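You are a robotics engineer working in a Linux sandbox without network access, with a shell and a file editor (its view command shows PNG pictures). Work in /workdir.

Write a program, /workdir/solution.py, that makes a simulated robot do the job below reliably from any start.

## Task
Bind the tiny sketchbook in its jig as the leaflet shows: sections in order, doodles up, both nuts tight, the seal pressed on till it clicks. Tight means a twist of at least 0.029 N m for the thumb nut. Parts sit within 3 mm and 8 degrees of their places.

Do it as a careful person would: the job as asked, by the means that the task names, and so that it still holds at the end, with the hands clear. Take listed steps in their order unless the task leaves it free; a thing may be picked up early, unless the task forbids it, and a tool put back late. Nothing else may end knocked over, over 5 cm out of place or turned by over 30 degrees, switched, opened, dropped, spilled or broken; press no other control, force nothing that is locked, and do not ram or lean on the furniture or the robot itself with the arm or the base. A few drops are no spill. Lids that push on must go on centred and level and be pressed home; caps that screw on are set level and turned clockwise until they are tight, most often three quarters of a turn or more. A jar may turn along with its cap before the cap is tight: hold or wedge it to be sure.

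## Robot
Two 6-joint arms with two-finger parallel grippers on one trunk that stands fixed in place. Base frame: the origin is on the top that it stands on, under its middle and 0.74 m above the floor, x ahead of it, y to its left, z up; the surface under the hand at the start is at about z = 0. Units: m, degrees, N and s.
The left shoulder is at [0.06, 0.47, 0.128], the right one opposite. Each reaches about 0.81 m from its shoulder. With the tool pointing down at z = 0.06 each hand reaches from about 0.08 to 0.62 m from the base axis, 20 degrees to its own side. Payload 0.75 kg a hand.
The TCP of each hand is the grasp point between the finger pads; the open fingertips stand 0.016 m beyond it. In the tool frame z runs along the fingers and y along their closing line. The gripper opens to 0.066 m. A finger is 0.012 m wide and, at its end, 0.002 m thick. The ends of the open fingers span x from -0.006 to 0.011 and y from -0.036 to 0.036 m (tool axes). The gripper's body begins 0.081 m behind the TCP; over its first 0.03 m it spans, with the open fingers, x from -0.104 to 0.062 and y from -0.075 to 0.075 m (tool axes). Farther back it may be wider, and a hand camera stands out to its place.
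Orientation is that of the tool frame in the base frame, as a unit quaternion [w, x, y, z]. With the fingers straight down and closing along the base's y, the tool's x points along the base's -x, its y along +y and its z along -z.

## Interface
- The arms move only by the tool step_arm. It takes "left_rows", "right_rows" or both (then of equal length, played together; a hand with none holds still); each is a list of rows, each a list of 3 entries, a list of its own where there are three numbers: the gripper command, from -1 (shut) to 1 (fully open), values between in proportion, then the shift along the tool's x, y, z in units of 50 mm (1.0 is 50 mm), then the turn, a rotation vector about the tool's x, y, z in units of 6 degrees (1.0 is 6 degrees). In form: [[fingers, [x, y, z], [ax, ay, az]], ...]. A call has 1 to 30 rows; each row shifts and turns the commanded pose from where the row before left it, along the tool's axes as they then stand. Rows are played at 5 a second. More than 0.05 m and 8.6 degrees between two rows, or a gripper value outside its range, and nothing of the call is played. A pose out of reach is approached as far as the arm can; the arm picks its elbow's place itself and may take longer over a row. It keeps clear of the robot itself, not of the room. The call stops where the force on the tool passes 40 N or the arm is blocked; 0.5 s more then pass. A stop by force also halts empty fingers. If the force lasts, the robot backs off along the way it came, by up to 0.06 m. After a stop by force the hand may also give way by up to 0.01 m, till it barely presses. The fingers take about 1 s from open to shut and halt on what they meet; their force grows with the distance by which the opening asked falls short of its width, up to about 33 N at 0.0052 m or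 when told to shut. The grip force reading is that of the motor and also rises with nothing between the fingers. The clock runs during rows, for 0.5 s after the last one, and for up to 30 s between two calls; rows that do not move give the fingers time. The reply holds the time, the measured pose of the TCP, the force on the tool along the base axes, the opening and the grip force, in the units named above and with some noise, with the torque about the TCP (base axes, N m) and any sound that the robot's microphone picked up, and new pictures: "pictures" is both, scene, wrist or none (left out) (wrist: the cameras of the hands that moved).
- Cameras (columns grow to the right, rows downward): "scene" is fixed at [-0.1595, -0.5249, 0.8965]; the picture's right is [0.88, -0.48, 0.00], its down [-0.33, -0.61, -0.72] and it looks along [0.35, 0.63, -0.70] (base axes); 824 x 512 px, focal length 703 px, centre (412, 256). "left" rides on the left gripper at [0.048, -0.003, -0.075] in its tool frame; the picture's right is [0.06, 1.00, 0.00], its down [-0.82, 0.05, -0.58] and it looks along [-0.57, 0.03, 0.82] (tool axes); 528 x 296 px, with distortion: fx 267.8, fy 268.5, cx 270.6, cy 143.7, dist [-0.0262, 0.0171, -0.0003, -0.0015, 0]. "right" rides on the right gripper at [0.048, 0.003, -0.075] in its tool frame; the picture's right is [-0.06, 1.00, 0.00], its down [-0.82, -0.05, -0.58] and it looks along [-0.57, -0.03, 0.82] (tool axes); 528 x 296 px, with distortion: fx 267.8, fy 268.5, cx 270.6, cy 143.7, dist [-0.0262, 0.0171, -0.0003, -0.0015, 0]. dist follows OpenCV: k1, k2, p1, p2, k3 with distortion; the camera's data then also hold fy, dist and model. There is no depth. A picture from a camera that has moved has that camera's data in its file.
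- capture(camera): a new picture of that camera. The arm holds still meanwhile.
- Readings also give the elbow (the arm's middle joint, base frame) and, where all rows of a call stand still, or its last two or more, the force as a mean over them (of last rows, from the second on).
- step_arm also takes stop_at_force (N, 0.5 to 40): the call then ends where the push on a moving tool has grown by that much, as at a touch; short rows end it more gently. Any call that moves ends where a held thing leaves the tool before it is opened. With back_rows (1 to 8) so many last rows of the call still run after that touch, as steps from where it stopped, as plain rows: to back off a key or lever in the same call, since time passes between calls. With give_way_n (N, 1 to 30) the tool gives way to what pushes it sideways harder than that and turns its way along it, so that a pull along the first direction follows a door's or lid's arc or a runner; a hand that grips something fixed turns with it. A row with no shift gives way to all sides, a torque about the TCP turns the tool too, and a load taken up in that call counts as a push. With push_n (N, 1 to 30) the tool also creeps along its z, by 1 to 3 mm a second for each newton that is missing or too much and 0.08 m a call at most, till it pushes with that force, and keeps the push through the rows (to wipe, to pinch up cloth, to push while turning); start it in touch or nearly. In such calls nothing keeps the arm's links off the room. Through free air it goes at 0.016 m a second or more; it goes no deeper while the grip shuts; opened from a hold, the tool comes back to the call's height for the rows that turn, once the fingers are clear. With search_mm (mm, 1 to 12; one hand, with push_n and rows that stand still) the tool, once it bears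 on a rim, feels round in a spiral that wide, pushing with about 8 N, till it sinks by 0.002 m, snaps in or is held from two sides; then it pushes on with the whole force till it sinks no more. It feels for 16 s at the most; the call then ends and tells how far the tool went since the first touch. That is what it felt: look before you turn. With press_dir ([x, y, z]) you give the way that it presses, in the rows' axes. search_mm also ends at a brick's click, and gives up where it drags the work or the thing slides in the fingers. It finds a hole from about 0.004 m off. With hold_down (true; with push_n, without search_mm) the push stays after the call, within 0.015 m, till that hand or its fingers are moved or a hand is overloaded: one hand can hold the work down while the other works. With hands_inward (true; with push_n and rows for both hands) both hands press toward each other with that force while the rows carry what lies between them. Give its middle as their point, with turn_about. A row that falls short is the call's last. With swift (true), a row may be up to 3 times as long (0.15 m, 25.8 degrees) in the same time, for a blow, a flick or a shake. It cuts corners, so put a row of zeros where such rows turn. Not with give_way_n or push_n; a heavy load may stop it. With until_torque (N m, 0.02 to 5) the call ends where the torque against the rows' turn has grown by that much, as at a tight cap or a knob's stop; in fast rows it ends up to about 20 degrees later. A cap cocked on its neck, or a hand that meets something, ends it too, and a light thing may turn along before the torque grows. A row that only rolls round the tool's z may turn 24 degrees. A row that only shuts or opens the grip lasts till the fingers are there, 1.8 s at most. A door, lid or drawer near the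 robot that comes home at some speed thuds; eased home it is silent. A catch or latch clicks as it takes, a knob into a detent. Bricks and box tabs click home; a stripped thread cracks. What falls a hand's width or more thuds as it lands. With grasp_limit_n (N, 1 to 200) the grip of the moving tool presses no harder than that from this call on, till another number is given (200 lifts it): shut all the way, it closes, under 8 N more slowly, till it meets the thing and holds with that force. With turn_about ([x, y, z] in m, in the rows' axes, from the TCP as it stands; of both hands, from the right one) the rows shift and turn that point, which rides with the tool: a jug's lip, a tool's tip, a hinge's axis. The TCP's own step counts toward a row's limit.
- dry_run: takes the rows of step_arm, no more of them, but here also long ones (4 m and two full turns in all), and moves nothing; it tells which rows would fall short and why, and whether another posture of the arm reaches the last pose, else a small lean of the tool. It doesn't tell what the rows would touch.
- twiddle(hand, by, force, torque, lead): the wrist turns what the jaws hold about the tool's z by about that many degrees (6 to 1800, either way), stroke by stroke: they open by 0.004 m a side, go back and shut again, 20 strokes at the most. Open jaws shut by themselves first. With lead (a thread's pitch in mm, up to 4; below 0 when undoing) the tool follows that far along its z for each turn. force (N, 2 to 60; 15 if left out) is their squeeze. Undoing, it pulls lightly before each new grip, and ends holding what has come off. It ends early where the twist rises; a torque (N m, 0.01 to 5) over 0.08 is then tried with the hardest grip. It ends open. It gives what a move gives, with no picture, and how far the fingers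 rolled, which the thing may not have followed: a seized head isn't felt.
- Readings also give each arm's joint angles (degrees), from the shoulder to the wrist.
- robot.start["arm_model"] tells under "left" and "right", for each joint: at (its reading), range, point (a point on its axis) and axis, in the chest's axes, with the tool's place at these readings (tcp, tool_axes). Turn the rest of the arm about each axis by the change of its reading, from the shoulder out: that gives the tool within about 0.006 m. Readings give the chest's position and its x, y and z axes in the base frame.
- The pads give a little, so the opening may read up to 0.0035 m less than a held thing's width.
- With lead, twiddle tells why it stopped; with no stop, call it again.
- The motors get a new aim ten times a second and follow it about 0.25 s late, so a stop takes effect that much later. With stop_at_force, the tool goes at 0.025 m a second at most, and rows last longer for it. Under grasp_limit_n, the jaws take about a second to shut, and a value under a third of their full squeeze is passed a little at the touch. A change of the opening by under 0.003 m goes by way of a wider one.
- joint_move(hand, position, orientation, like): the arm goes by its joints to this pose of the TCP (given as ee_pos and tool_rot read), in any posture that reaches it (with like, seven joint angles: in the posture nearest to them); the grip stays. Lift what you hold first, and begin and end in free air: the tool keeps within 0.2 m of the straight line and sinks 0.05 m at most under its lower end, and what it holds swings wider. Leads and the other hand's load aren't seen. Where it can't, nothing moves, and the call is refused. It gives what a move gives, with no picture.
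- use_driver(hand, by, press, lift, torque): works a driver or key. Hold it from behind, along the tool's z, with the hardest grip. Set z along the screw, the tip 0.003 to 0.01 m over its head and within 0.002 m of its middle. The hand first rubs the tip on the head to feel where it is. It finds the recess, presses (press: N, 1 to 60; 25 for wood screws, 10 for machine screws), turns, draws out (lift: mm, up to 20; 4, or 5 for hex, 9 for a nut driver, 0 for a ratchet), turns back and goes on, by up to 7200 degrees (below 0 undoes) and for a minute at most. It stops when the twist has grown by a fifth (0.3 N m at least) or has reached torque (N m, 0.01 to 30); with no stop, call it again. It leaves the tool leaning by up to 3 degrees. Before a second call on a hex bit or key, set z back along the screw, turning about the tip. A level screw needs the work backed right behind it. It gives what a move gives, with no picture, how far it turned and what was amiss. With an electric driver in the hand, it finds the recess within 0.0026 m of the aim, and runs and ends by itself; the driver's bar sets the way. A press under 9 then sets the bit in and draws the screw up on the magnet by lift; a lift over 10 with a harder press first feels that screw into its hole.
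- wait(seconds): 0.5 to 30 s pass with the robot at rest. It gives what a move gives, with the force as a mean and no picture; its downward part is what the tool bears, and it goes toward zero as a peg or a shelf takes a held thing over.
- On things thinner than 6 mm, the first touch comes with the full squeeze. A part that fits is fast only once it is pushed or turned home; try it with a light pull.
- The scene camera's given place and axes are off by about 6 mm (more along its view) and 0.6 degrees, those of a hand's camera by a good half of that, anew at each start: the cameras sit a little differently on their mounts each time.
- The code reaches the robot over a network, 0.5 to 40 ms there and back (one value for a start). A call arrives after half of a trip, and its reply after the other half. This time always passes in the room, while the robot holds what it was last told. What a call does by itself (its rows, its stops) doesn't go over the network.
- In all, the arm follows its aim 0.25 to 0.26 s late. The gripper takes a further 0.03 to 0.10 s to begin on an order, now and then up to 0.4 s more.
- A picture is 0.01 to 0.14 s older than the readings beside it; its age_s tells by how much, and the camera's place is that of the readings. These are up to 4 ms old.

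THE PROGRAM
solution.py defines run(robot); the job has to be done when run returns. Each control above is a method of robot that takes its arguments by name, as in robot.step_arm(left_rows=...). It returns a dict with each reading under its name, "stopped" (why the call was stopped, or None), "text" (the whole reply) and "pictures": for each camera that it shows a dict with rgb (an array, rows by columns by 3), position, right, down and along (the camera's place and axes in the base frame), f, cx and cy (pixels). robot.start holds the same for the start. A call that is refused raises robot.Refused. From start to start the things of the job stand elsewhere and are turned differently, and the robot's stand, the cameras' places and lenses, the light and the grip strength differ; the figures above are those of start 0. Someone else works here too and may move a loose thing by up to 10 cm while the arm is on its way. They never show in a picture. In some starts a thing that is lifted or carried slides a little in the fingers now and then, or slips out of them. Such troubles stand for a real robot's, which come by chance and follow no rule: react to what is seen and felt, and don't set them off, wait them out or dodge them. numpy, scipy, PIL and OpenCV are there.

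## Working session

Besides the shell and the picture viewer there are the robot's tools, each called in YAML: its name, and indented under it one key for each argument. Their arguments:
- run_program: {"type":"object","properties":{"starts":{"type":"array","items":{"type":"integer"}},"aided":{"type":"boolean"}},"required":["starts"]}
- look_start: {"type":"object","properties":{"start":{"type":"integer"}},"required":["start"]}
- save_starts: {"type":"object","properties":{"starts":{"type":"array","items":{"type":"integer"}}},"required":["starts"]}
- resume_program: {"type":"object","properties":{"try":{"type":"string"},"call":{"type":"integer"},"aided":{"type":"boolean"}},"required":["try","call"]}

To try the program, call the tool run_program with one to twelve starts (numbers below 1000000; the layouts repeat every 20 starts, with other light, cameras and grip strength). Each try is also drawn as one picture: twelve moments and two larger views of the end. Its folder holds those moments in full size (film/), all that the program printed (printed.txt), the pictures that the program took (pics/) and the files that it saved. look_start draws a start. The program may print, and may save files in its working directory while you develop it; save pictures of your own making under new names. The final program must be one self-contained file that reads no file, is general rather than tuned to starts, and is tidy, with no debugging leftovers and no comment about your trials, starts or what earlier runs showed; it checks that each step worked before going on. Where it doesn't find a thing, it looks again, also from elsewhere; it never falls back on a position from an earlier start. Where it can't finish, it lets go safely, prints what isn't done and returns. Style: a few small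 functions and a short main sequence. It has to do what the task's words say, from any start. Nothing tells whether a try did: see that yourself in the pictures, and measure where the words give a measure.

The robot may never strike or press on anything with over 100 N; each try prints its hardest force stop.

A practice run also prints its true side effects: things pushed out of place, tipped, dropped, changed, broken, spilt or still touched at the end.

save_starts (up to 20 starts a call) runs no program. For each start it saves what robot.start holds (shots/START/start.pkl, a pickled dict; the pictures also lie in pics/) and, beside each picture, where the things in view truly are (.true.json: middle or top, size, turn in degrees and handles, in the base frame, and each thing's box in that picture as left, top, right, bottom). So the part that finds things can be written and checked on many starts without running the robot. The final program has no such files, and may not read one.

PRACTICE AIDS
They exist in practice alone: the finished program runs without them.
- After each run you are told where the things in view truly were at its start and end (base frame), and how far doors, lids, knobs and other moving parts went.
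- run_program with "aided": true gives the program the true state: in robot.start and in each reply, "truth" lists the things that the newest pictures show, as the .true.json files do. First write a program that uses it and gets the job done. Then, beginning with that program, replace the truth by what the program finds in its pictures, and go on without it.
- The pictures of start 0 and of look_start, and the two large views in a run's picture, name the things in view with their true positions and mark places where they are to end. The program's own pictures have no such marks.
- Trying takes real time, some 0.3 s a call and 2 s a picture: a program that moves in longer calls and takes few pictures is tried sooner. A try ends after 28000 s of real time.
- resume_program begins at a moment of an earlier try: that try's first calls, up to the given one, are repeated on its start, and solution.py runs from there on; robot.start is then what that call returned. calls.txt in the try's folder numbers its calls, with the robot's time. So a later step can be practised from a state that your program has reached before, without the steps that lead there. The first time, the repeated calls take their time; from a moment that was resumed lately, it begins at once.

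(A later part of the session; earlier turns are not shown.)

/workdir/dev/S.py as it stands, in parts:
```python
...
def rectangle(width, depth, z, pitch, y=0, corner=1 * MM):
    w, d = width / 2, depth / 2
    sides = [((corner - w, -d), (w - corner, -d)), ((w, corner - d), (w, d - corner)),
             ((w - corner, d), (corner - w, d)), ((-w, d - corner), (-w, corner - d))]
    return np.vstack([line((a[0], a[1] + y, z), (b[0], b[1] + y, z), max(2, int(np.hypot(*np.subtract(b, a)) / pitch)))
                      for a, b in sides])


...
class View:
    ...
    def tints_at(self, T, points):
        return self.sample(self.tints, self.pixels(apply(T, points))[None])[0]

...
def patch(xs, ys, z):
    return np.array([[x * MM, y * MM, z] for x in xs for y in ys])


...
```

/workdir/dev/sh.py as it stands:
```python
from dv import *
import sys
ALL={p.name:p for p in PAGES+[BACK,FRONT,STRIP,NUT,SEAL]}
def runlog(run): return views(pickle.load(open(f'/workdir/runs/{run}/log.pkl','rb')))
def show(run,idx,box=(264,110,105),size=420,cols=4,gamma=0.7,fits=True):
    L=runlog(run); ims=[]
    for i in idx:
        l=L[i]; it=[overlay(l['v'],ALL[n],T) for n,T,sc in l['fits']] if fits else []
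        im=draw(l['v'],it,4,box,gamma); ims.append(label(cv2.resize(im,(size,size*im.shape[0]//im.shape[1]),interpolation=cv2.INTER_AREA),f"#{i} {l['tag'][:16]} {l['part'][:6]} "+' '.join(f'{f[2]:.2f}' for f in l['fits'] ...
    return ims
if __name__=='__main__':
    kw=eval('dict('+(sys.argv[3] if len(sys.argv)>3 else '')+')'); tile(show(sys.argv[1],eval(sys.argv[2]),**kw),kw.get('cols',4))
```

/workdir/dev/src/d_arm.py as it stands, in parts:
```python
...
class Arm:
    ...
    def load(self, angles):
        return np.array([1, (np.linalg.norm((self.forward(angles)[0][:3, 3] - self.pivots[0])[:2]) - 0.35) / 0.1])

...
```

```bash
cd /workdir/runs; for s in 1 5; do echo == $s; awk '/STATE spine/{f=1} f' 023_start$s/log.txt | grep -E "^  r |took|TIGHT" | awk '/^  r /{printf "%s ", $8; next} /TIGHT/{printf "TIGHT"; next} {print ""}' ; done; echo; for r in 015 016 017 018 019 020 022; do echo "== $r: $(grep -cE '^  (R|r) ' ${r}_start0/log.txt)"; done; grep -E "^  (R|r) |^T " 022_start0/log.txt | head -70 | cut -c1-140
```

```text
== 1

10.6 10.6 10.6 10.6 10.6 10.6 10.4 10.4 10.4 10.4 10.4 
10.9 10.9 10.9 10.9 10.9 10.9 10.6 10.6 10.6 10.6 10.6 
10.9 TIGHT
10.9 10.9 10.9 10.9 10.9 10.6 10.4 10.4 10.4 10.4 10.4 
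10.9 10.9 10.9 10.9 TIGHT
TIGHT
10.4 10.4 10.4 10.4 10.4 10.4 10.4 10.4 10.4 10.4 10.4 
10.9 TIGHT== 5

10.9 10.5 10.5 10.5 10.5 10.5 10.5 10.5 10.5 TIGHT
10.5 10.5 10.5 10.2 10.2 10.2 10.2 10.5 10.2 10.2 10.2 TIGHT
10.5 10.5 10.5 
10.5 10.5 10.5 10.5 10.5 10.5 10.5 10.5 10.5 10.5 10.5 
10.5 10.5 10.5 10.5 10.5 10.5 10.5 10.5 10.5 TIGHT
10.2 10.5 10.5 10.5 10.2 10.2 10.5 10.5 10.5 10.2 10.2 
10.5 10.5 10.5 10.5 10.5 10.5 10.5 10.5 10.5 TIGHT
== 015: 0
== 016: 0
== 017: 0
== 018: 0
== 019: 0
== 020: 0
== 022: 35
  R 120 left 0 [326.6 219.9  58.4] [   0.2    0.6 -117.6] Mz -0.04 w 0.0112 t 674.9 
  R 330 left -1 [328.2 218.9  55.3] [  -0.1    0.8 -118.8] Mz 0.04 w 0.0104 t 695.4 
T [([326, 217, 62], 173, 1, 0.058)] [([310, 200, 49], -90, 1, 0.036)] [([310, 200, 20], -90, 0, 0.0)]
  R 330 left -1 [326.8 219.8  56.1] [  -0.     0.9 -119.2] Mz 0.03 w 0.0107 t 718.0 
T [([326, 217, 62], -146, 1, 0.057)] [([310, 201, 49], -90, 1, 0.036)] [([310, 200, 20], -90, 0, 0.0)]
  R 330 left -1 [326.5 219.7  55.8] [  -0.1    0.8 -118.7] Mz -0.01 w 0.0112 t 737.6 
T [([326, 217, 61], -114, 0, 0.056)] [([310, 200, 49], -90, 0, 0.036)] [([310, 200, 20], -90, 0, 0.0)]
  R 330 left -1 [326.6 219.5  55.6] [  -0.1    0.8 -118.8] Mz -0.03 w 0.0109 t 752.1 
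T [([326, 217, 60], -88, 0, 0.056)] [([310, 200, 49], -90, 0, 0.036)] [([310, 200, 20], -90, 0, 0.0)]
  R 330 left -2 [327.6 219.4  55.4] [   0.1    0.6 -119.5] Mz 0.0 w 0.0107 t 766.8 
T [([327, 217, 60], -54, 1, 0.055)] [([310, 200, 49], -90, 1, 0.036)] [([310, 200, 20], -90, 0, 0.0)]
  R 330 left -2 [326.6 219.5  55.9] [   0.2    0.5 -120. ] Mz 0.02 w 0.0109 t 783.5 
T [([326, 217, 59], -21, 0, 0.055)] [([310, 200, 49], -90, 0, 0.036)] [([310, 200, 20], -90, 0, 0.0)]
  R 330 left 27 [335.4 225.9  57.3] [  1.2  -0.5 -90.8] Mz 0.0 w 0.0 t 798.9 STOPPED
T [([325, 223, 60], -141, 16, 0.053)] [([309, 204, 54], -90, 16, 0.035)] [([310, 200, 20], -90, 0, 0.0)]
  R 330 left 60 [334.3 225.3  56.2] [  0.6  -0.1 -56.8] Mz -0.01 w 0.0 t 817.4 STOPPED
T [([325, 217, 60], -142, 1, 0.055)] [([309, 200, 49], -89, 1, 0.036)] [([310, 200, 20], -90, 0, 0.0)]
  R 330 left 15 [335.3 223.9  56.9] [   0.6   -0.5 -101.5] Mz -0.05 w 0.0 t 837.8 STOPPED
T [([325, 223, 60], -156, 16, 0.053)] [([309, 204, 54], -90, 16, 0.035)] [([310, 200, 20], -90, 0, 0.0)]
  R 330 left 53 [335.2 225.3  56. ] [  0.5  -0.4 -64.4] Mz -0.05 w 0.0 t 864.9 STOPPED
T [([325, 218, 59], -156, 3, 0.054)] [([309, 201, 50], -89, 3, 0.036)] [([310, 200, 20], -90, 0, 0.0)]
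  R 330 left 12 [334.9 224.2  56.7] [   0.4   -0.7 -104.8] Mz 0.04 w 0.0 t 883.8 STOPPED
T [([324, 224, 60], -158, 17, 0.053)] [([309, 205, 55], -90, 17, 0.035)] [([309, 200, 20], -90, 0, 0.0)]
  R 330 left 49 [334.7 225.4  56.8] [  1.   -0.4 -68.6] Mz -0.08 w 0.0 t 902.0 STOPPED
T [([324, 219, 60], -157, 5, 0.055)] [([309, 201, 51], -89, 5, 0.036)] [([309, 200, 20], -90, 0, 0.0)]
  R 330 left 47 [334.5 225.5  57.5] [  0.7  -0.2 -70.1] Mz -0.06 w 0.0 t 926.8 STOPPED
T [([324, 219, 60], -159, 6, 0.055)] [([309, 201, 51], -89, 6, 0.036)] [([309, 200, 20], -90, 0, 0.0)]
  R 330 left 53 [334.5 225.   57.6] [  0.5  -0.4 -63.7] Mz -0.01 w 0.0 t 946.9 STOPPED
T [([324, 218, 60], -159, 3, 0.055)] [([309, 201, 51], -89, 3, 0.036)] [([309, 200, 20], -90, 0, 0.0)]
  R 124 left 1 [294.3 218.7  58.9] [   0.1    0.7 -121.3] Mz -0.06 w 0.0109 t 1068.9 
  R 330 left 1 [294.8 218.2  56.8] [   0.     1.  -120.7] Mz 0.07 w 0.0107 t 1093.8 
T [([326, 217, 59], -160, 0, 0.054), ([294, 217, 62], 171, 0, 0.058)] [([310, 200, 49], -90, 0, 0.036)] [([309, 200, 20], -90, 0, 0.0)]
  R 330 left 1 [293.8 219.   55.2] [  -0.1    1.3 -121.4] Mz 0.07 w 0.0107 t 1113.3 
T [([326, 217, 59], -160, 0, 0.054), ([294, 216, 62], -147, 0, 0.057)] [([310, 200, 49], -89, 0, 0.036)] [([309, 200, 20], -90, 0, 0.0)]
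  R 330 left -1 [293.9 218.9  56. ] [  -0.2    1.2 -122.5] Mz 0.03 w 0.0104 t 1131.6 
T [([325, 217, 59], -160, 0, 0.054), ([293, 217, 61], -102, 0, 0.057)] [([310, 200, 49], -89, 0, 0.036)] [([309, 200, 20], -90, 0, 0.0)]
  R 330 left -1 [294.  218.7  56.3] [  -0.2    1.2 -122.8] Mz 0.07 w 0.0109 t 1149.7 
T [([326, 217, 59], -160, 0, 0.054), ([294, 216, 60], -69, 0, 0.056)] [([310, 200, 49], -90, 0, 0.036)] [([309, 200, 20], -90, 0, 0.0)]
  R 330 left -2 [293.5 219.   55.3] [  -0.2    1.4 -123.5] Mz 0.06 w 0.0109 t 1169.5 
T [([326, 216, 59], -160, 0, 0.054), ([294, 216, 60], -47, 0, 0.055)] [([310, 200, 49], -90, 0, 0.036)] [([309, 200, 20], -90, 0, 0.0)]
  R 330 left -2 [293.6 219.3  56.3] [   0.     1.4 -123.8] Mz 0.07 w 0.0104 t 1193.1 
T [([326, 217, 59], -160, 0, 0.054), ([294, 216, 59], -13, 0, 0.055)] [([310, 200, 49], -90, 0, 0.036)] [([309, 200, 20], -90, 0, 0.0)]
  R 330 left 165 [294.8 218.5  56.8] [ 0.8  0.4 43.9] Mz -0.08 w 0.0109 t 1206.5 STOPPED
T [([325, 217, 59], -160, 0, 0.054), ([293, 217, 59], -149, 0, 0.054)] [([310, 201, 49], -89, 0, 0.036)] [([309, 200, 20], -90, 0, 0.0)]
  R 30 left 137 [293.6 222.4  56.7] [ 0.4  0.3 15.8] Mz 0.06 w 0.0096 t 1217.7 
T [([326, 216, 59], -160, 0, 0.054), ([294, 216, 59], -150, 0, 0.055)] [([310, 200, 49], -90, 0, 0.036)] [([309, 200, 20], -90, 0, 0.0)]
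  R 330 left 34 [302.4 224.3  56.4] [  0.8  -0.2 -87. ] Mz 0.01 w 0.0 t 1238.0 STOPPED
T [([324, 220, 61], -160, 8, 0.056), ([292, 220, 59], -161, 8, 0.054)] [([308, 202, 52], -90, 8, 0.035)] [([309, 200, 20], -90, 0, 0.0)]
  R 330 left 53 [301.  223.6  56.3] [  0.3  -0.4 -68.2] Mz -0.03 w 0.0 t 1263.0 STOPPED
T [([323, 218, 63], -159, 6, 0.057), ([291, 218, 60], -164, 6, 0.054)] [([308, 201, 52], -89, 6, 0.036)] [([309, 200, 20], -90, 0, 0.0)]
  R 330 left 43 [302.1 224.   56.3] [  0.6  -0.5 -77.7] Mz 0.02 w 0.0 t 1283.2 STOPPED
T [([323, 221, 62], -160, 9, 0.056), ([291, 220, 60], -173, 9, 0.054)] [([308, 203, 53], -90, 9, 0.035)] [([309, 200, 20], -90, 0, 0.0)]
  R 330 left 38 [302.8 224.   55.8] [  1.   -0.3 -83.6] Mz -0.03 w 0.0 t 1302.5 STOPPED
T [([323, 221, 61], -160, 10, 0.055), ([292, 221, 59], -174, 10, 0.054)] [([308, 203, 53], -90, 10, 0.035)] [([309, 200, 20], -90, 0, 0.0)]
  R 330 left 67 [300.4 224.8  55.3] [  0.6  -0.  -54.1] Mz 0.01 w 0.0 t 1322.6 STOPPED
T [([324, 216, 61], -160, 3, 0.056), ([292, 216, 59], -176, 3, 0.054)] [([308, 200, 50], -90, 3, 0.036)] [([309, 200, 20], -90, 0, 0.0)]
  R 330 left 37 [302.3 224.4  56.1] [  0.7  -0.6 -83.6] Mz 0.04 w 0.0 t 1342.1 STOPPED
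T [([323, 221, 61], -160, 11, 0.056), ([291, 221, 59], -176, 11, 0.054)] [([308, 203, 54], -90, 11, 0.035)] [([309, 200, 20], -90, 0, 0.0)]
T [([309, 192, 56], 131, 0, 0.052)] [([309, 200, 49], -90, 0, 0.036)] [([309, 200, 20], -90, 0, 0.0)]
  R 30 left 90 [328.3 222.   57. ] [  0.2  -0.2 -27.4] Mz 0.12 w 0.0101 t 1438.0 
T 15 0.05
T [([325, 216, 59], -162, 0, 0.055), ([293, 217, 59], -178, 0, 0.055)] [([309, 200, 49], -91, 0, 0.036)] [([309, 200, 20], -90, 0, 0.0)]
  R 30 left 90 [328.3 220.9  56.8] [  0.1   0.  -27.2] Mz 0.13 w 0.0109 t 1454.1 
T 15 0.07
T [([326, 216, 59], -163, 0, 0.054), ([294, 217, 59], -178, 0, 0.055)] [([309, 200, 49], -91, 0, 0.036)] [([309, 200, 20], -90, 0, 0.0)]
  R 30 left 90 [328.2 221.1  57.1] [  0.1   0.  -27.9] Mz 0.11 w 0.0109 t 1469.2 
T 20 0.1
T [([326, 216, 59], -163, 0, 0.054), ([294, 217, 59], -178, 0, 0.055)] [([309, 200, 49], -91, 0, 0.036)] [([309, 200, 20], -90, 0, 0.0)]
  R 30 left 91 [327.3 219.7  56.7] [ -0.2  -0.1 -26.8] Mz 0.2 w 0.0101 t 1482.0 
T 33 0.15
```

```bash
cd /workdir/runs; echo == 3; grep -vE "move|settle" 023_start3/log.txt | awk '/STATE cover/{f=1} f' | head -48 | cut -c1-130
```

```text
== 3
STATE cover 165.1
#22 look left sight/locate/fetch white section t=173
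#23 look left sight/locate/fetch white section t=183
  spot white section [271.4 -10.1  14.7] [-0.  -0.  -4.3] score 0.38
  c71 fingers 0 -> 44.5 grip 9.4 z 14.6
  held [0.  3.  0.1] [0. 0. 0.]
#24 look left measure/enter/thread white section t=194
  fit white section [315.3 153.3  71. ] [-1.3  0.1 -1.1] score 0.35
  in hand [ 0.2  3.6 -0.2] [-1.1  0.  -0.1]
  DIP white section [-0.5 -0.1 -6. ] [0.3 0.6 0.1] held [ 0.2  3.6 -0.2] [-1.1  0.  -0.1]
#25 look left measure/thread/install/go white section t=202
  fit white section [314.8 152.5  56.5] [ 1.   0.7 -0.5] score 0.36
  in hand [0.2 3.8 0.3] [-0.4  0.1 -0.1]
  c83 fingers 56 -> 56.5 grip 0.1 z 39.0
#26 look left inspect/thread/install/go white section t=211
  fit white section [315.8 152.   38.3] [ 0.7 -0.9 -0.4] score 0.38
TROUBLE the white section does not lie in its place
#27 look left sight/locate/fetch white section t=213
  spot white section [315.8 151.8  38.1] [ 0.1 -0.  -0.5] score 0.34
#28 look left scan/look_around/places/locate white section t=221
#29 look left sight/locate/fetch white section t=235
  spot white section [378.8 416.4   2.9] [ 0.  -0.   9.3] score 0.34
#30 look left sight/locate/fetch white section t=243
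  spot white section [316.  152.   38.2] [ 0.1  0.  -0.5] score 0.33
#31 look left sight/locate/fetch white section t=253
  spot white section [316.5 150.9  38.6] [ 0.   0.1 -0.5] score 0.35
#32 look left sight/locate/fetch white section t=260
  spot white section [315.9 152.   38.5] [ 0.1  0.  -0.4] score 0.39
  c100 fingers 0 -> 44.7 grip 2.8 z 38.7
  held [ 0.   1.9 -0.3] [0. 0. 0.]
#33 look left measure/enter/thread white section t=269
  fit white section [315.5 151.8  70.4] [-0.4 -0.  -1. ] score 0.33
TROUBLE the white section has shifted in the fingers
  c109 fingers 56 -> 56.5 grip 0.1 z 0.1
#34 look left sight/locate/fetch white section t=284
  spot white section [139.9  49.4  -0.9] [ 0.  -0.  -0.3] score 0.40
  c114 fingers 0 -> 44.5 grip 9.7 z -0.0
  held [ 0.   3.5 -0.8] [0. 0. 0.]
#35 look left measure/enter/thread white section t=295
  fit white section [316.3 151.9  71. ] [ 0.6 -0.2 -0.5] score 0.31
TROUBLE the white section has shifted in the fingers
  c123 fingers 56 -> 56.5 grip 0.0 z 0.6
#36 look left sight/locate/fetch white section t=309
  spot white section [139.7  49.7  -0.6] [-0.  -0.  -0.1] score 0.39
  c128 fingers 0 -> 44.5 grip 9.4 z 0.1
  held [ 0.   3.7 -0.7] [0. 0. 0.]
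#37 look left measure/enter/thread white section t=320
  fit white section [315.1 152.4  71.3] [-0.7 -0.4 -0.3] score 0.31
```

```bash
cd /workdir/runs; echo == 10; grep -vE "move|settle" 023_start10/log.txt | awk '/STATE orange/{f=1} f' | grep -v "scan/" | head -50 | cut -c1-130; echo == 16;  grep -vE "move|settle" 023_start16/log.txt | grep -E "TROUBLE|STATE|STOP|SOUND" | cut -c1-130
```

```text
== 10
STATE orange 843.7
#89 look left sight/locate/fetch grey section t=861
#96 look left sight/locate/fetch grey section t=910
#103 look left sight/locate/fetch grey section t=954
Traceback (most recent call last):
  File "solution.py", line 1228, in run
    try: go(robot)
         ~~^^^^^^^
  File "solution.py", line 1268, in go
    for part in PAGES+[FRONT,STRIP]: install(b,part,thread); dump(part.name.split()[0],b)
                                     ~~~~~~~^^^^^^^^^^^^^^^
  File "solution.py", line 1171, in install
    bench.fetch(part)
    ~~~~~~~~~~~^^^^^^
  File "solution.py", line 971, in fetch
    arm, grip, T = self.locate(part)
                   ~~~~~~~~~~~^^^^^^
  File "solution.py", line 931, in locate
    raise Lost(f"the {part.name} is not to be found")
<run_path>.Lost: the grey section is not to be found

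== 16
STATE cover 114.7
TROUBLE the white section has shifted in the fingers
TROUBLE the white section has shifted in the fingers
TROUBLE the white section has shifted in the fingers
STATE white 313.2
STATE pink 376.9
STATE blue 415.8
TROUBLE the fingers closed on something else or on nothing
STATE yellow 506.5
STATE green 546.8
STATE orange 582.6
```

```bash
cd /workdir/dev; python sh.py 023_start3 "[22,23,24,26,29,34]" "size=400,cols=3,box=(264,148,148),fits=False"; cp ../tmp/a.png ../tmp/b.png; grep -vE "move|settle" ../runs/023_start16/log.txt | awk '/STATE cover/{f=1} /STATE white/{exit} f' | cut -c1-110 | head -60
```

```text
STATE cover 114.7
#19 look left sight/locate/fetch white section t=130
  spot white section [272.7   7.7  15.2] [-0.  -0.  -6.2] score 0.38
  c60 fingers 0 -> 44.4 grip 8.7 z 14.0
  held [0.  1.5 1.2] [0. 0. 0.]
#20 look left measure/enter/thread white section t=141
  fit white section [305.9 150.3  70. ] [-0.6 -0.9 -0.6] score 0.35
TROUBLE the white section has shifted in the fingers
  c69 fingers 56 -> 56.4 grip 0.1 z 1.4
#21 look left sight/locate/fetch white section t=156
  spot white section [140.   49.2   0.2] [-0.  -0.  -0.4] score 0.39
  c74 fingers 0 -> 44.5 grip 8.4 z 1.5
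  held [ 0.   3.4 -1.4] [0. 0. 0.]
#22 look left measure/enter/thread white section t=168
  fit white section [306.  150.7  71.4] [-0.   0.9 -0.7] score 0.39
  in hand [ 0.1  3.4 -1.2] [-0.   0.7  0.1]
  DIP white section [-1.2  0.5 -6.8] [0.7 0.6 0. ] held [ 0.1  3.4 -1.2] [-0.   0.7  0.1]
#23 look left measure/thread/install/go white section t=181
  fit white section [303.9 151.2  55.1] [-0.4  0.1 -1.2] score 0.31
TROUBLE the white section has shifted in the fingers
  c96 fingers 56 -> 56.6 grip 0.1 z 1.6
#24 look left sight/locate/fetch white section t=196
  spot white section [140.3  48.4   0. ] [ 0.1 -0.   0.1] score 0.40
  c101 fingers 0 -> 44.4 grip 8.4 z 1.2
  held [ 0.   3.7 -1.2] [0. 0. 0.]
#25 look left measure/enter/thread white section t=208
  fit white section [305.8 150.3  69.7] [-1.5  0.1 -0.6] score 0.35
TROUBLE the white section has shifted in the fingers
  c110 fingers 56 -> 56.4 grip 0.0 z 1.5
#26 look left sight/locate/fetch white section t=222
  spot white section [181.2  69.    0.5] [-0.   0.  90.9] score 0.09
#27 look left scan/look_around/places/locate white section t=230
#28 look right scan/survey/places/locate white section t=249
#29 look right scan/survey/places/locate white section t=253
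#30 look left scan/survey/places/locate white section t=258
#31 look left scan/survey/places/locate white section t=262
#32 look left scan/survey/places/locate white section t=265
#33 look left scan/survey/places/locate white section t=268
#34 look left sight/locate/fetch white section t=282
  spot white section [343.1 408.5  14.8] [-0.  -0.  -7.1] score 0.89
  c133 fingers 0 -> 44.4 grip 8.2 z 12.6
  held [0.  1.5 2.1] [0. 0. 0.]
#35 look left measure/enter/thread white section t=294
  fit white section [305.7 149.7  72.2] [-2.3 -2.7 -1.2] score 0.63
  in hand [0.2 0.9 2.1] [-2.3 -2.6 -0.1]
  DIP white section [-0.8  0.6 -5.9] [ 0.5  0.6 -0.1] held [0.2 0.9 2.1] [-2.3 -2.6 -0.1]
#36 look left measure/thread/install/go white section t=304
  fit white section [304.5 151.6  56.7] [ 1.   0.6 -1. ] score 0.60
  in hand [0.2 1.2 2.6] [-1.8 -2.6 -0.2]
  c149 fingers 56 -> 56.4 grip 0.1 z 40.0
#37 look left inspect/thread/install/go white section t=313
  fit white section [306.  150.1  38.6] [ 0.6 -0.2 -0.2] score 0.80
  book [305.1 149.7  36. ] [-0.   0.  -0.9]
```

View /workdir/tmp/b.png

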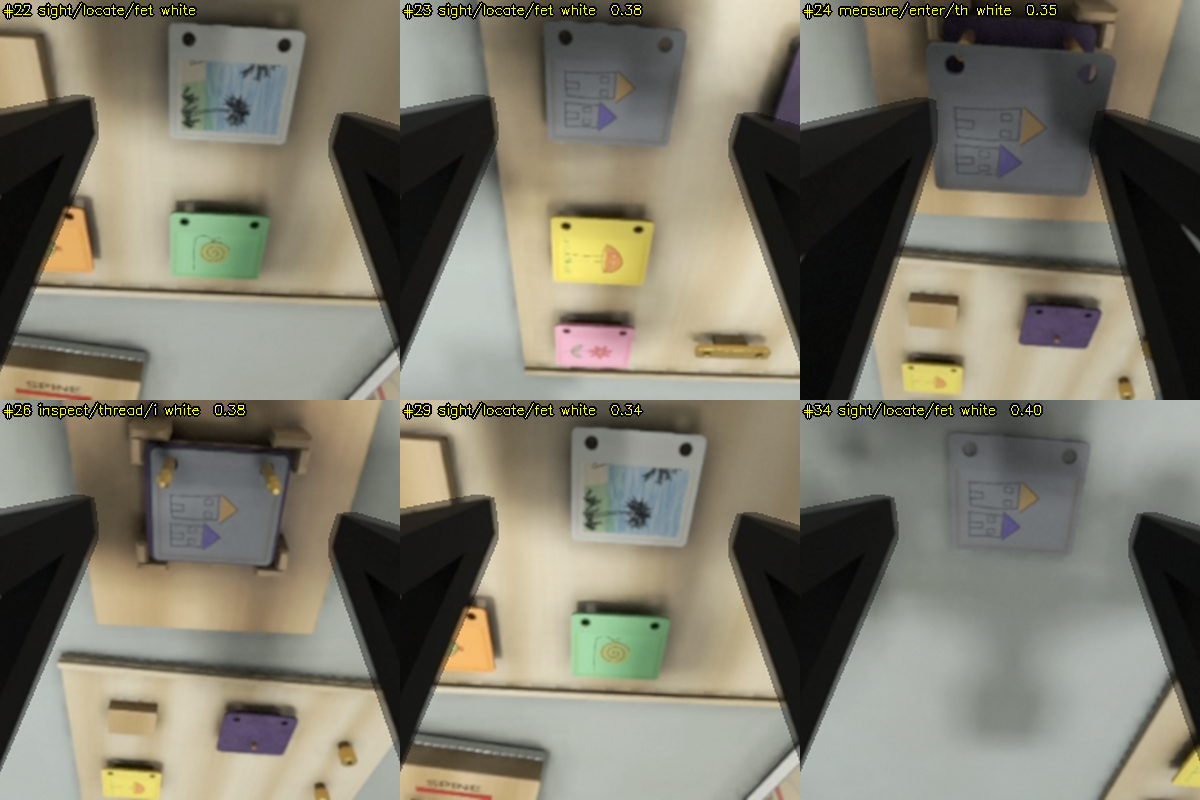

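```bash
cd /workdir; ls runs | tr '\n' ' '; echo; ls shots/3 shots/3/pics; python3 -c "
import json;d=json.load(open('shots/3/pics/000_scene.true.json'));
for t in (d if isinstance(d,list) else d['things']): print({k:t[k] for k in t if k!='box'})" | cut -c1-220; cat tmp/ds.py | head -40
```

```text
002_start1 003_start0 004_start0 005_start10 005_start11 005_start16 005_start2 005_start3 005_start8 006_start1 007_start1 008_start0 008_start12 008_start19 009_start12 010_start19 010_start21 010_start24 010_start25 010_start28 010_start34 010_start37 011_start0 011_start1 011_start8 012_start8 013_start1 013_start4 013_start8 014_start0 014_start1 015_start0 016_start0 017_start0 018_start0 019_start0 020_start0 021_start0 021_start3 021_start5 021_start6 022_start0 023_start1 023_start10 023_start16 023_start2 023_start3 023_start4 023_start5 023_start8 
shots/3:
pics
start.pkl

shots/3/pics:
000_left.json
000_left.png
000_left.true.json
000_right.json
000_right.png
000_right.true.json
000_scene.json
000_scene.png
000_scene.true.json
{'name': 'back cover', 'centre': [0.266, 0.486, 0.03], 'size': [0.044, 0.05, 0.026], 'yaw': 136.0, 'tilt': 0, 'foot_top_z': [0.017, 0.043]}
{'name': 'page section', 'centre': [0.373, 0.417, 0.016], 'size': [0.041, 0.045, 0.002], 'yaw': -80.0, 'tilt': 0, 'foot_top_z': [0.015, 0.017]}
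{'name': 'page section', 'centre': [0.255, -0.168, 0.016], 'size': [0.041, 0.045, 0.002], 'yaw': -94.0, 'tilt': 0, 'foot_top_z': [0.015, 0.017]}
{'name': 'page section', 'centre': [0.277, 0.48, 0.016], 'size': [0.041, 0.045, 0.002], 'yaw': -80.0, 'tilt': 0, 'foot_top_z': [0.015, 0.017]}
{'name': 'page section', 'centre': [0.26, -0.09, 0.016], 'size': [0.041, 0.045, 0.002], 'yaw': -94.0, 'tilt': 0, 'foot_top_z': [0.015, 0.017]}
{'name': 'page section', 'centre': [0.386, 0.34, 0.016], 'size': [0.041, 0.045, 0.002], 'yaw': -80.0, 'tilt': 0, 'foot_top_z': [0.015, 0.017]}
{'name': 'page section', 'centre': [0.303, 0.326, 0.016], 'size': [0.041, 0.045, 0.002], 'yaw': -80.0, 'tilt': 0, 'foot_top_z': [0.015, 0.017]}
{'name': 'page section', 'centre': [0.266, -0.013, 0.016], 'size': [0.041, 0.045, 0.002], 'yaw': -94.0, 'tilt': 0, 'foot_top_z': [0.015, 0.017]}
{'name': 'front cover', 'centre': [0.349, -0.018, 0.018], 'size': [0.044, 0.05, 0.006], 'yaw': -94.0, 'tilt': 0, 'foot_top_z': [0.015, 0.021]}
{'name': 'spine strip', 'centre': [0.339, -0.174, 0.017], 'size': [0.01, 0.046, 0.003], 'yaw': -94.0, 'tilt': 0, 'foot_top_z': [0.015, 0.018]}
{'name': 'thumb nut', 'centre': [0.42, -0.041, 0.017], 'size': [0.012, 0.012, 0.009], 'yaw': -94.0, 'tilt': 0, 'foot_top_z': [0.012, 0.021]}
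{'name': 'thumb nut', 'centre': [0.416, -0.101, 0.017], 'size': [0.012, 0.012, 0.009], 'yaw': -94.0, 'tilt': 0, 'foot_top_z': [0.012, 0.021]}
{'name': 'round seal', 'centre': [0.412, -0.161, 0.016], 'size': [0.012, 0.012, 0.008], 'yaw': -94.0, 'tilt': 0, 'foot_top_z': [0.012, 0.02]}
{'name': 'yellow t-shirt', 'centre': [0.311, -0.429, 0.037], 'corners': [[0.204, -0.382, 0.012], [0.24, -0.469, 0.034], [0.389, -0.514, 0.002], [0.398, -0.36, 0.012]], 'top_z': 0.114, 'own_corners': [[0.23, -0.384, 0.002
{'name': 'binding parts board', 'centre': [0.363, 0.415, 0.008], 'size': [0.25, 0.24, 0.015], 'yaw': -80.0, 'tilt': 0, 'foot_top_z': [0.0, 0.015]}
{'name': 'binding jig', 'centre': [0.31, 0.15, 0.02], 'size': [0.14, 0.11, 0.04], 'yaw': -90.0, 'tilt': 0, 'foot_top_z': [0.0, 0.04]}
import sys; sys.path.insert(0,'/workdir/dev')
from sh import *
def dataset(name='seal',runs=('020_start0','021_start0','021_start3','021_start5','021_start6'),old=True):
    D=[]
    src=[(r,runlog(r)) for r in runs]+([(r,data(r)[0]) for r in RUNS] if old else [])
    for run,L in src:
        for i,l in enumerate(L):
            if 'v' not in l: continue
            tr=l.get('truth') or l.get('t') or []
            if isinstance(tr,dict): tr=[tr]
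            ts=[t for t in tr if name in t['name']]
            v=l['v']; tag=str(l['tag'])
            if 'measure' in tag or 'pic' in tag or 'calib' in tag or tag in('jig','first'): continue
            far=v.camera[2,3]>0.22
            mid=v.on_plane([v.centre if far else (270,80)],0.013)[0]
            c=[np.r_[t['centre'][:2],t['foot_top_z'][0]] for t in ts]
            c=[p for p in c if v.seen(v.pixels(p[None]+[0,0,0.007]))[0] and np.hypot(*(p-mid)[:2])<(0.19 if far else 0.04) and p[2]<0.03]
            D.append((run,i,far,v,mid,c,l['side']))
    return D
if __name__=='__main__':
    D=dataset(); print(len(D),sum(len(d[5])>0 and d[2] for d in D),sum(len(d[5])>0 and not d[2] for d in D))
    print([(d[0][-7:],d[1],d[2],round(d[5][0][2],3)) for d in D if d[5]])
```

```bash
cd /workdir/dev; cat > /workdir/tmp/pg.py <<'EOF'
import sys; sys.path.insert(0,'/workdir/dev')
from sh import *
import os
runs=sorted(r for r in os.listdir('/workdir/runs') if r[:3] in('011','012','013','014','023') and os.path.exists(f'/workdir/runs/{r}/log.pkl'))
ims=[]
for run in runs:
    try: L=runlog(run)
    except Exception as e: print(run,e); continue
    print(run,'table',{l['side']:np.round(l['white'],2).tolist() for l in L[12:]})
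    n=0
    for i,l in enumerate(L):
        for name,T,sc in l['fits']:
            if name[:4] in('whit','grey') and sc>0.3 and 'sight' in l['tag']:
                v=l['v']; h=1.6e-3
                margin=np.median(v.tints_at(T,patch(range(-10,11,2),(15,17),h)),0)
                rim=np.median(v.tints_at(T,rectangle(41e-3,37e-3,h,4e-3)[:,:3]),0)
                face=v.tints_at(T,patch(range(-14,15,2),range(-16,9,2),h))
                n+=1
                if n<4: print('   ',i,l['side'][0],name[:5],np.round(T[:3,3]*1e3),round(sc,2),'margin',margin.round(2),'rim',rim.round(2),'face-margin',(face.mean(0)-margin).round(2),'sd',face.std(0).round(2), 'blue frac',np.mean(face[:,0]<margin[0]-0.08).round(2))
EOF
python /workdir/tmp/pg.py 2>&1 | cut -c1-200
```

```text
011_start0 table {'left': [-0.019999999552965164, -0.09000000357627869, 4.809999942779541], 'right': [-0.05000000074505806, -0.05999999865889549, 5.119999885559082]}
011_start1 table {'left': [-0.009999999776482582, -0.17000000178813934, 4.599999904632568], 'right': [0.029999999329447746, -0.1899999976158142, 4.739999771118164]}
011_start8 table {'left': [0.05000000074505806, -0.20000000298023224, 4.800000190734863]}
012_start8 table {}
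013_start1 table {'left': [-0.009999999776482582, -0.1599999964237213, 4.610000133514404], 'right': [0.029999999329447746, -0.1899999976158142, 4.739999771118164]}
013_start4 table {'left': [0.05000000074505806, -0.20999999344348907, 4.920000076293945]}
013_start8 table {'left': [0.05999999865889549, -0.20000000298023224, 4.800000190734863], 'right': [0.019999999552965164, -0.1599999964237213, 4.96999979019165]}
014_start0 table {'left': [-0.019999999552965164, -0.09000000357627869, 4.809999942779541], 'right': [-0.05000000074505806, -0.05999999865889549, 5.130000114440918]}
    22 l white [353. 434.  15.] 0.95 margin [ 0.02  0.05 -0.  ] rim [ 0.03  0.03 -0.  ] face-margin [-0.15  0.04 -0.28] sd [0.06 0.13 0.37] blue frac 0.93
    47 l grey  [263.  12.  15.] 0.86 margin [ 0.    0.08 -1.05] rim [ 0.04  0.06 -0.72] face-margin [0.02 0.03 0.56] sd [0.06 0.16 0.26] blue frac 0.0
014_start1 table {'left': [-0.009999999776482582, -0.1599999964237213, 4.599999904632568], 'right': [0.029999999329447746, -0.1899999976158142, 4.739999771118164]}
    19 l white [374. 388.  14.] 0.94 margin [0.   0.07 0.15] rim [0.02 0.05 0.13] face-margin [-0.15  0.05 -0.32] sd [0.07 0.14 0.4 ] blue frac 0.9
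    45 l grey  [281. -50.  15.] 0.89 margin [-0.02  0.11 -1.12] rim [ 0.04  0.08 -0.75] face-margin [0.03 0.03 0.7 ] sd [0.06 0.16 0.28] blue frac 0.0
023_start1 table {'left': [-0.009999999776482582, -0.17000000178813934, 4.590000152587891], 'right': [0.029999999329447746, -0.1899999976158142, 4.690000057220459]}
    19 l white [374. 388.  15.] 0.96 margin [-0.    0.08  0.11] rim [0.02 0.05 0.07] face-margin [-0.15  0.05 -0.33] sd [0.07 0.14 0.42] blue frac 0.89
    57 l grey  [281. -50.  16.] 0.91 margin [-0.02  0.12 -0.82] rim [ 0.03  0.09 -0.42] face-margin [0.04 0.02 0.65] sd [0.06 0.15 0.24] blue frac 0.0
    58 r grey  [282. -53.  16.] 0.88 margin [ 0.01  0.11 -0.69] rim [ 0.06  0.07 -0.4 ] face-margin [0.02 0.01 0.29] sd [0.06 0.16 0.25] blue frac 0.0
023_start10 table {'left': [0.029999999329447746, -0.23000000417232513, 4.53000020980835], 'right': [0.03999999910593033, -0.23999999463558197, 4.869999885559082]}
    54 l white [311. -17.  16.] 0.42 margin [ 0.01  0.1  -0.92] rim [ 0.03  0.08 -0.58] face-margin [0.01 0.02 0.4 ] sd [0.05 0.14 0.22] blue frac 0.0
    56 l white [350. 398.  15.] 0.93 margin [0.02 0.03 0.16] rim [0.04 0.03 0.16] face-margin [-0.16  0.07 -0.3 ] sd [0.07 0.13 0.38] blue frac 0.93
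    62 l white [309. -14.  16.] 0.47 margin [ 0.01  0.1  -0.84] rim [ 0.04  0.08 -0.6 ] face-margin [0.01 0.03 0.4 ] sd [0.05 0.14 0.21] blue frac 0.0
023_start16 table {'left': [-0.05000000074505806, -0.14000000059604645, 4.980000019073486], 'right': [-0.019999999552965164, -0.10000000149011612, 4.960000038146973]}
    19 l white [273.   8.  15.] 0.38 margin [ 0.01  0.1  -0.96] rim [ 0.04  0.08 -0.64] face-margin [0.01 0.02 0.57] sd [0.05 0.14 0.23] blue frac 0.0
    21 l white [140.  49.   0.] 0.39 margin [-0.    0.11 -0.82] rim [ 0.03  0.08 -0.23] face-margin [0.02 0.02 0.64] sd [0.05 0.14 0.12] blue frac 0.0
    24 l white [140.  48.   0.] 0.4 margin [-0.    0.12 -0.9 ] rim [ 0.03  0.08 -0.3 ] face-margin [0.02 0.01 0.64] sd [0.05 0.15 0.13] blue frac 0.0
023_start2 table {'left': [0.029999999329447746, -0.14000000059604645, 4.710000038146973], 'right': [-0.019999999552965164, -0.10999999940395355, 4.900000095367432]}
    37 l white [351. 420.  16.] 0.88 margin [0.01 0.07 0.18] rim [0.03 0.05 0.17] face-margin [-0.15  0.04 -0.31] sd [0.06 0.12 0.34] blue frac 0.9
    63 l grey  [284.  -9.  15.] 0.78 margin [ 0.01  0.11 -0.55] rim [ 0.04  0.08 -0.23] face-margin [0.02 0.02 0.41] sd [0.05 0.15 0.14] blue frac 0.0
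    66 l grey  [141.  50.  -1.] 0.78 margin [ 0.01  0.1  -0.82] rim [ 0.04  0.09 -0.11] face-margin [0.01 0.04 0.75] sd [0.05 0.15 0.12] blue frac 0.0
023_start3 table {'left': [-0.03999999910593033, -0.09000000357627869, 4.78000020980835], 'right': [-0.009999999776482582, -0.09000000357627869, 4.849999904632568]}
    23 l white [271. -10.  15.] 0.38 margin [ 0.    0.08 -0.95] rim [ 0.03  0.08 -0.58] face-margin [0.01 0.03 0.5 ] sd [0.05 0.14 0.19] blue frac 0.0
    27 l white [316. 152.  38.] 0.34 margin [ 0.    0.12 -0.52] rim [ 0.03  0.08 -0.5 ] face-margin [0.02 0.01 0.11] sd [0.05 0.14 0.07] blue frac 0.0
    29 l white [379. 416.   3.] 0.34 margin [0.02 0.03 0.02] rim [ 0.02  0.03 -0.05] face-margin [-0.15  0.05 -0.33] sd [0.08 0.13 0.33] blue frac 0.86
023_start4 table {'left': [0.05000000074505806, -0.20000000298023224, 4.920000076293945], 'right': [0.03999999910593033, -0.15000000596046448, 5.210000038146973]}
    20 l white [341. 429.  15.] 0.95 margin [0.01 0.07 0.01] rim [0.02 0.06 0.01] face-margin [-0.13  0.04 -0.23] sd [0.05 0.12 0.35] blue frac 0.89
    52 l grey  [286. -38.  16.] 0.87 margin [ 0.01  0.08 -1.09] rim [ 0.04  0.07 -0.65] face-margin [0.02 0.03 0.56] sd [0.06 0.15 0.25] blue frac 0.0
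023_start5 table {'left': [-0.019999999552965164, -0.18000000715255737, 4.699999809265137], 'right': [0.019999999552965164, -0.1599999964237213, 4.880000114440918]}
    19 l white [341. 478.  16.] 0.94 margin [ 0.02  0.03 -0.01] rim [ 0.04  0.03 -0.01] face-margin [-0.16  0.07 -0.27] sd [0.07 0.13 0.37] blue frac 0.91
    46 l grey  [260. -36.  14.] 0.93 margin [ 0.    0.11 -0.8 ] rim [ 0.03  0.08 -0.48] face-margin [0.01 0.02 0.46] sd [0.06 0.15 0.11] blue frac 0.0
023_start8 table {'left': [0.05999999865889549, -0.20000000298023224, 4.760000228881836], 'right': [0.019999999552965164, -0.15000000596046448, 4.989999771118164]}
    41 l white [334. 427.  15.] 0.8 margin [0.   0.08 0.23] rim [0.02 0.06 0.23] face-margin [-0.13  0.04 -0.27] sd [0.06 0.12 0.34] blue frac 0.88
    83 l grey  [278. -19.  16.] 0.84 margin [ 0.    0.09 -1.07] rim [ 0.04  0.07 -0.59] face-margin [0.02 0.03 0.62] sd [0.06 0.15 0.31] blue frac 0.0
```

```bash
cd /workdir/dev; grep -vE "move|settle" ../runs/023_start10/log.txt | awk '/STATE cover/{f=1} /STATE white/{exit} f' | grep -v "look .*scan" | cut -c1-110 | head -40; python sh.py 023_start10 "[89,93,94,95,96,102]" "size=528,cols=3,box=None,fits=False"
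```

```text
STATE cover 426.2
#53 look left sight/locate/fetch white section t=435
#54 look left sight/locate/fetch white section t=450
  spot white section [310.6 -16.5  15.9] [-0.  -0.  -7.1] score 0.42
  c161 fingers 0 -> 44.4 grip 9.4 z 14.4
  held [0.  2.5 1.5] [0. 0. 0.]
  STOP left stopped in row 4 (left hand): the held thing left the tool; the commanded pose is now the measured
TROUBLE the left arm was stopped in row 4 (left hand): the held thing left the tool; the commanded pose is now
#56 look left sight/locate/fetch white section t=481
  spot white section [349.9 398.2  15.3] [-0.  -0.  -0.5] score 0.93
  c172 fingers 0 -> 44.4 grip 9.6 z 13.2
  held [0.  2.  2.1] [0. 0. 0.]
#57 look left measure/enter/thread white section t=495
  fit white section [315.1 154.2  72. ] [-1.8  0.1 -0.7] score 0.70
  in hand [0.3 2.6 2. ] [-2.   0.2 -0.1]
  DIP white section [-0.7  0.7 -2.4] [0.7 0.4 0.3] held [0.3 2.6 2. ] [-2.   0.2 -0.1]
#58 look left measure/thread/install/go white section t=501
  fit white section [313.4 152.9  60.3] [ 1.7 -0.3 -0.4] score 0.70
  in hand [0.2 2.8 2.5] [-1.1 -0.5  0.2]
TROUBLE the white section missed the posts
  c187 fingers 56 -> 56.4 grip 0.0 z 0.7
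#59 look left sight/locate/fetch white section t=517
  spot white section [175.6  69.1  -1.1] [ 0.   0.  96.3] score 0.10
#61 look left sight/locate/fetch white section t=532
  spot white section [182.1  66.1   6.8] [-0.  -0.  95.5] score 0.09
#62 look left sight/locate/fetch white section t=550
  spot white section [309.2 -14.   15.8] [-0.  -0.  -7.4] score 0.47
  c199 fingers 0 -> 44.4 grip 8.0 z 14.9
  held [0.  2.4 0.9] [0. 0. 0.]
#63 look left measure/enter/thread white section t=562
  fit white section [312.8 151.1  71. ] [-0.1  2.3 -0.7] score 0.38
  in hand [0.2 2.3 1.6] [-0.1  2.4  0.5]
  DIP white section [-0.2  0.5 -4.7] [0.4 0.4 0.2] held [0.2 2.3 1.6] [-0.1  2.4  0.5]
#64 look left measure/thread/install/go white section t=576
  fit white section [313.8 152.7  57.8] [ 1.1  0.  -1. ] score 0.36
  in hand [0.3 2.7 2. ] [0.5 2.  0.1]
  c218 fingers 56 -> 56.4 grip 0.0 z 39.4
#65 look left inspect/thread/install/go white section t=585
  fit white section [313.4 151.7  38.4] [-0.4  0.1  0.1] score 0.42
  book [314. 151.  36.] [ 0.  -0.  -0.9]
```

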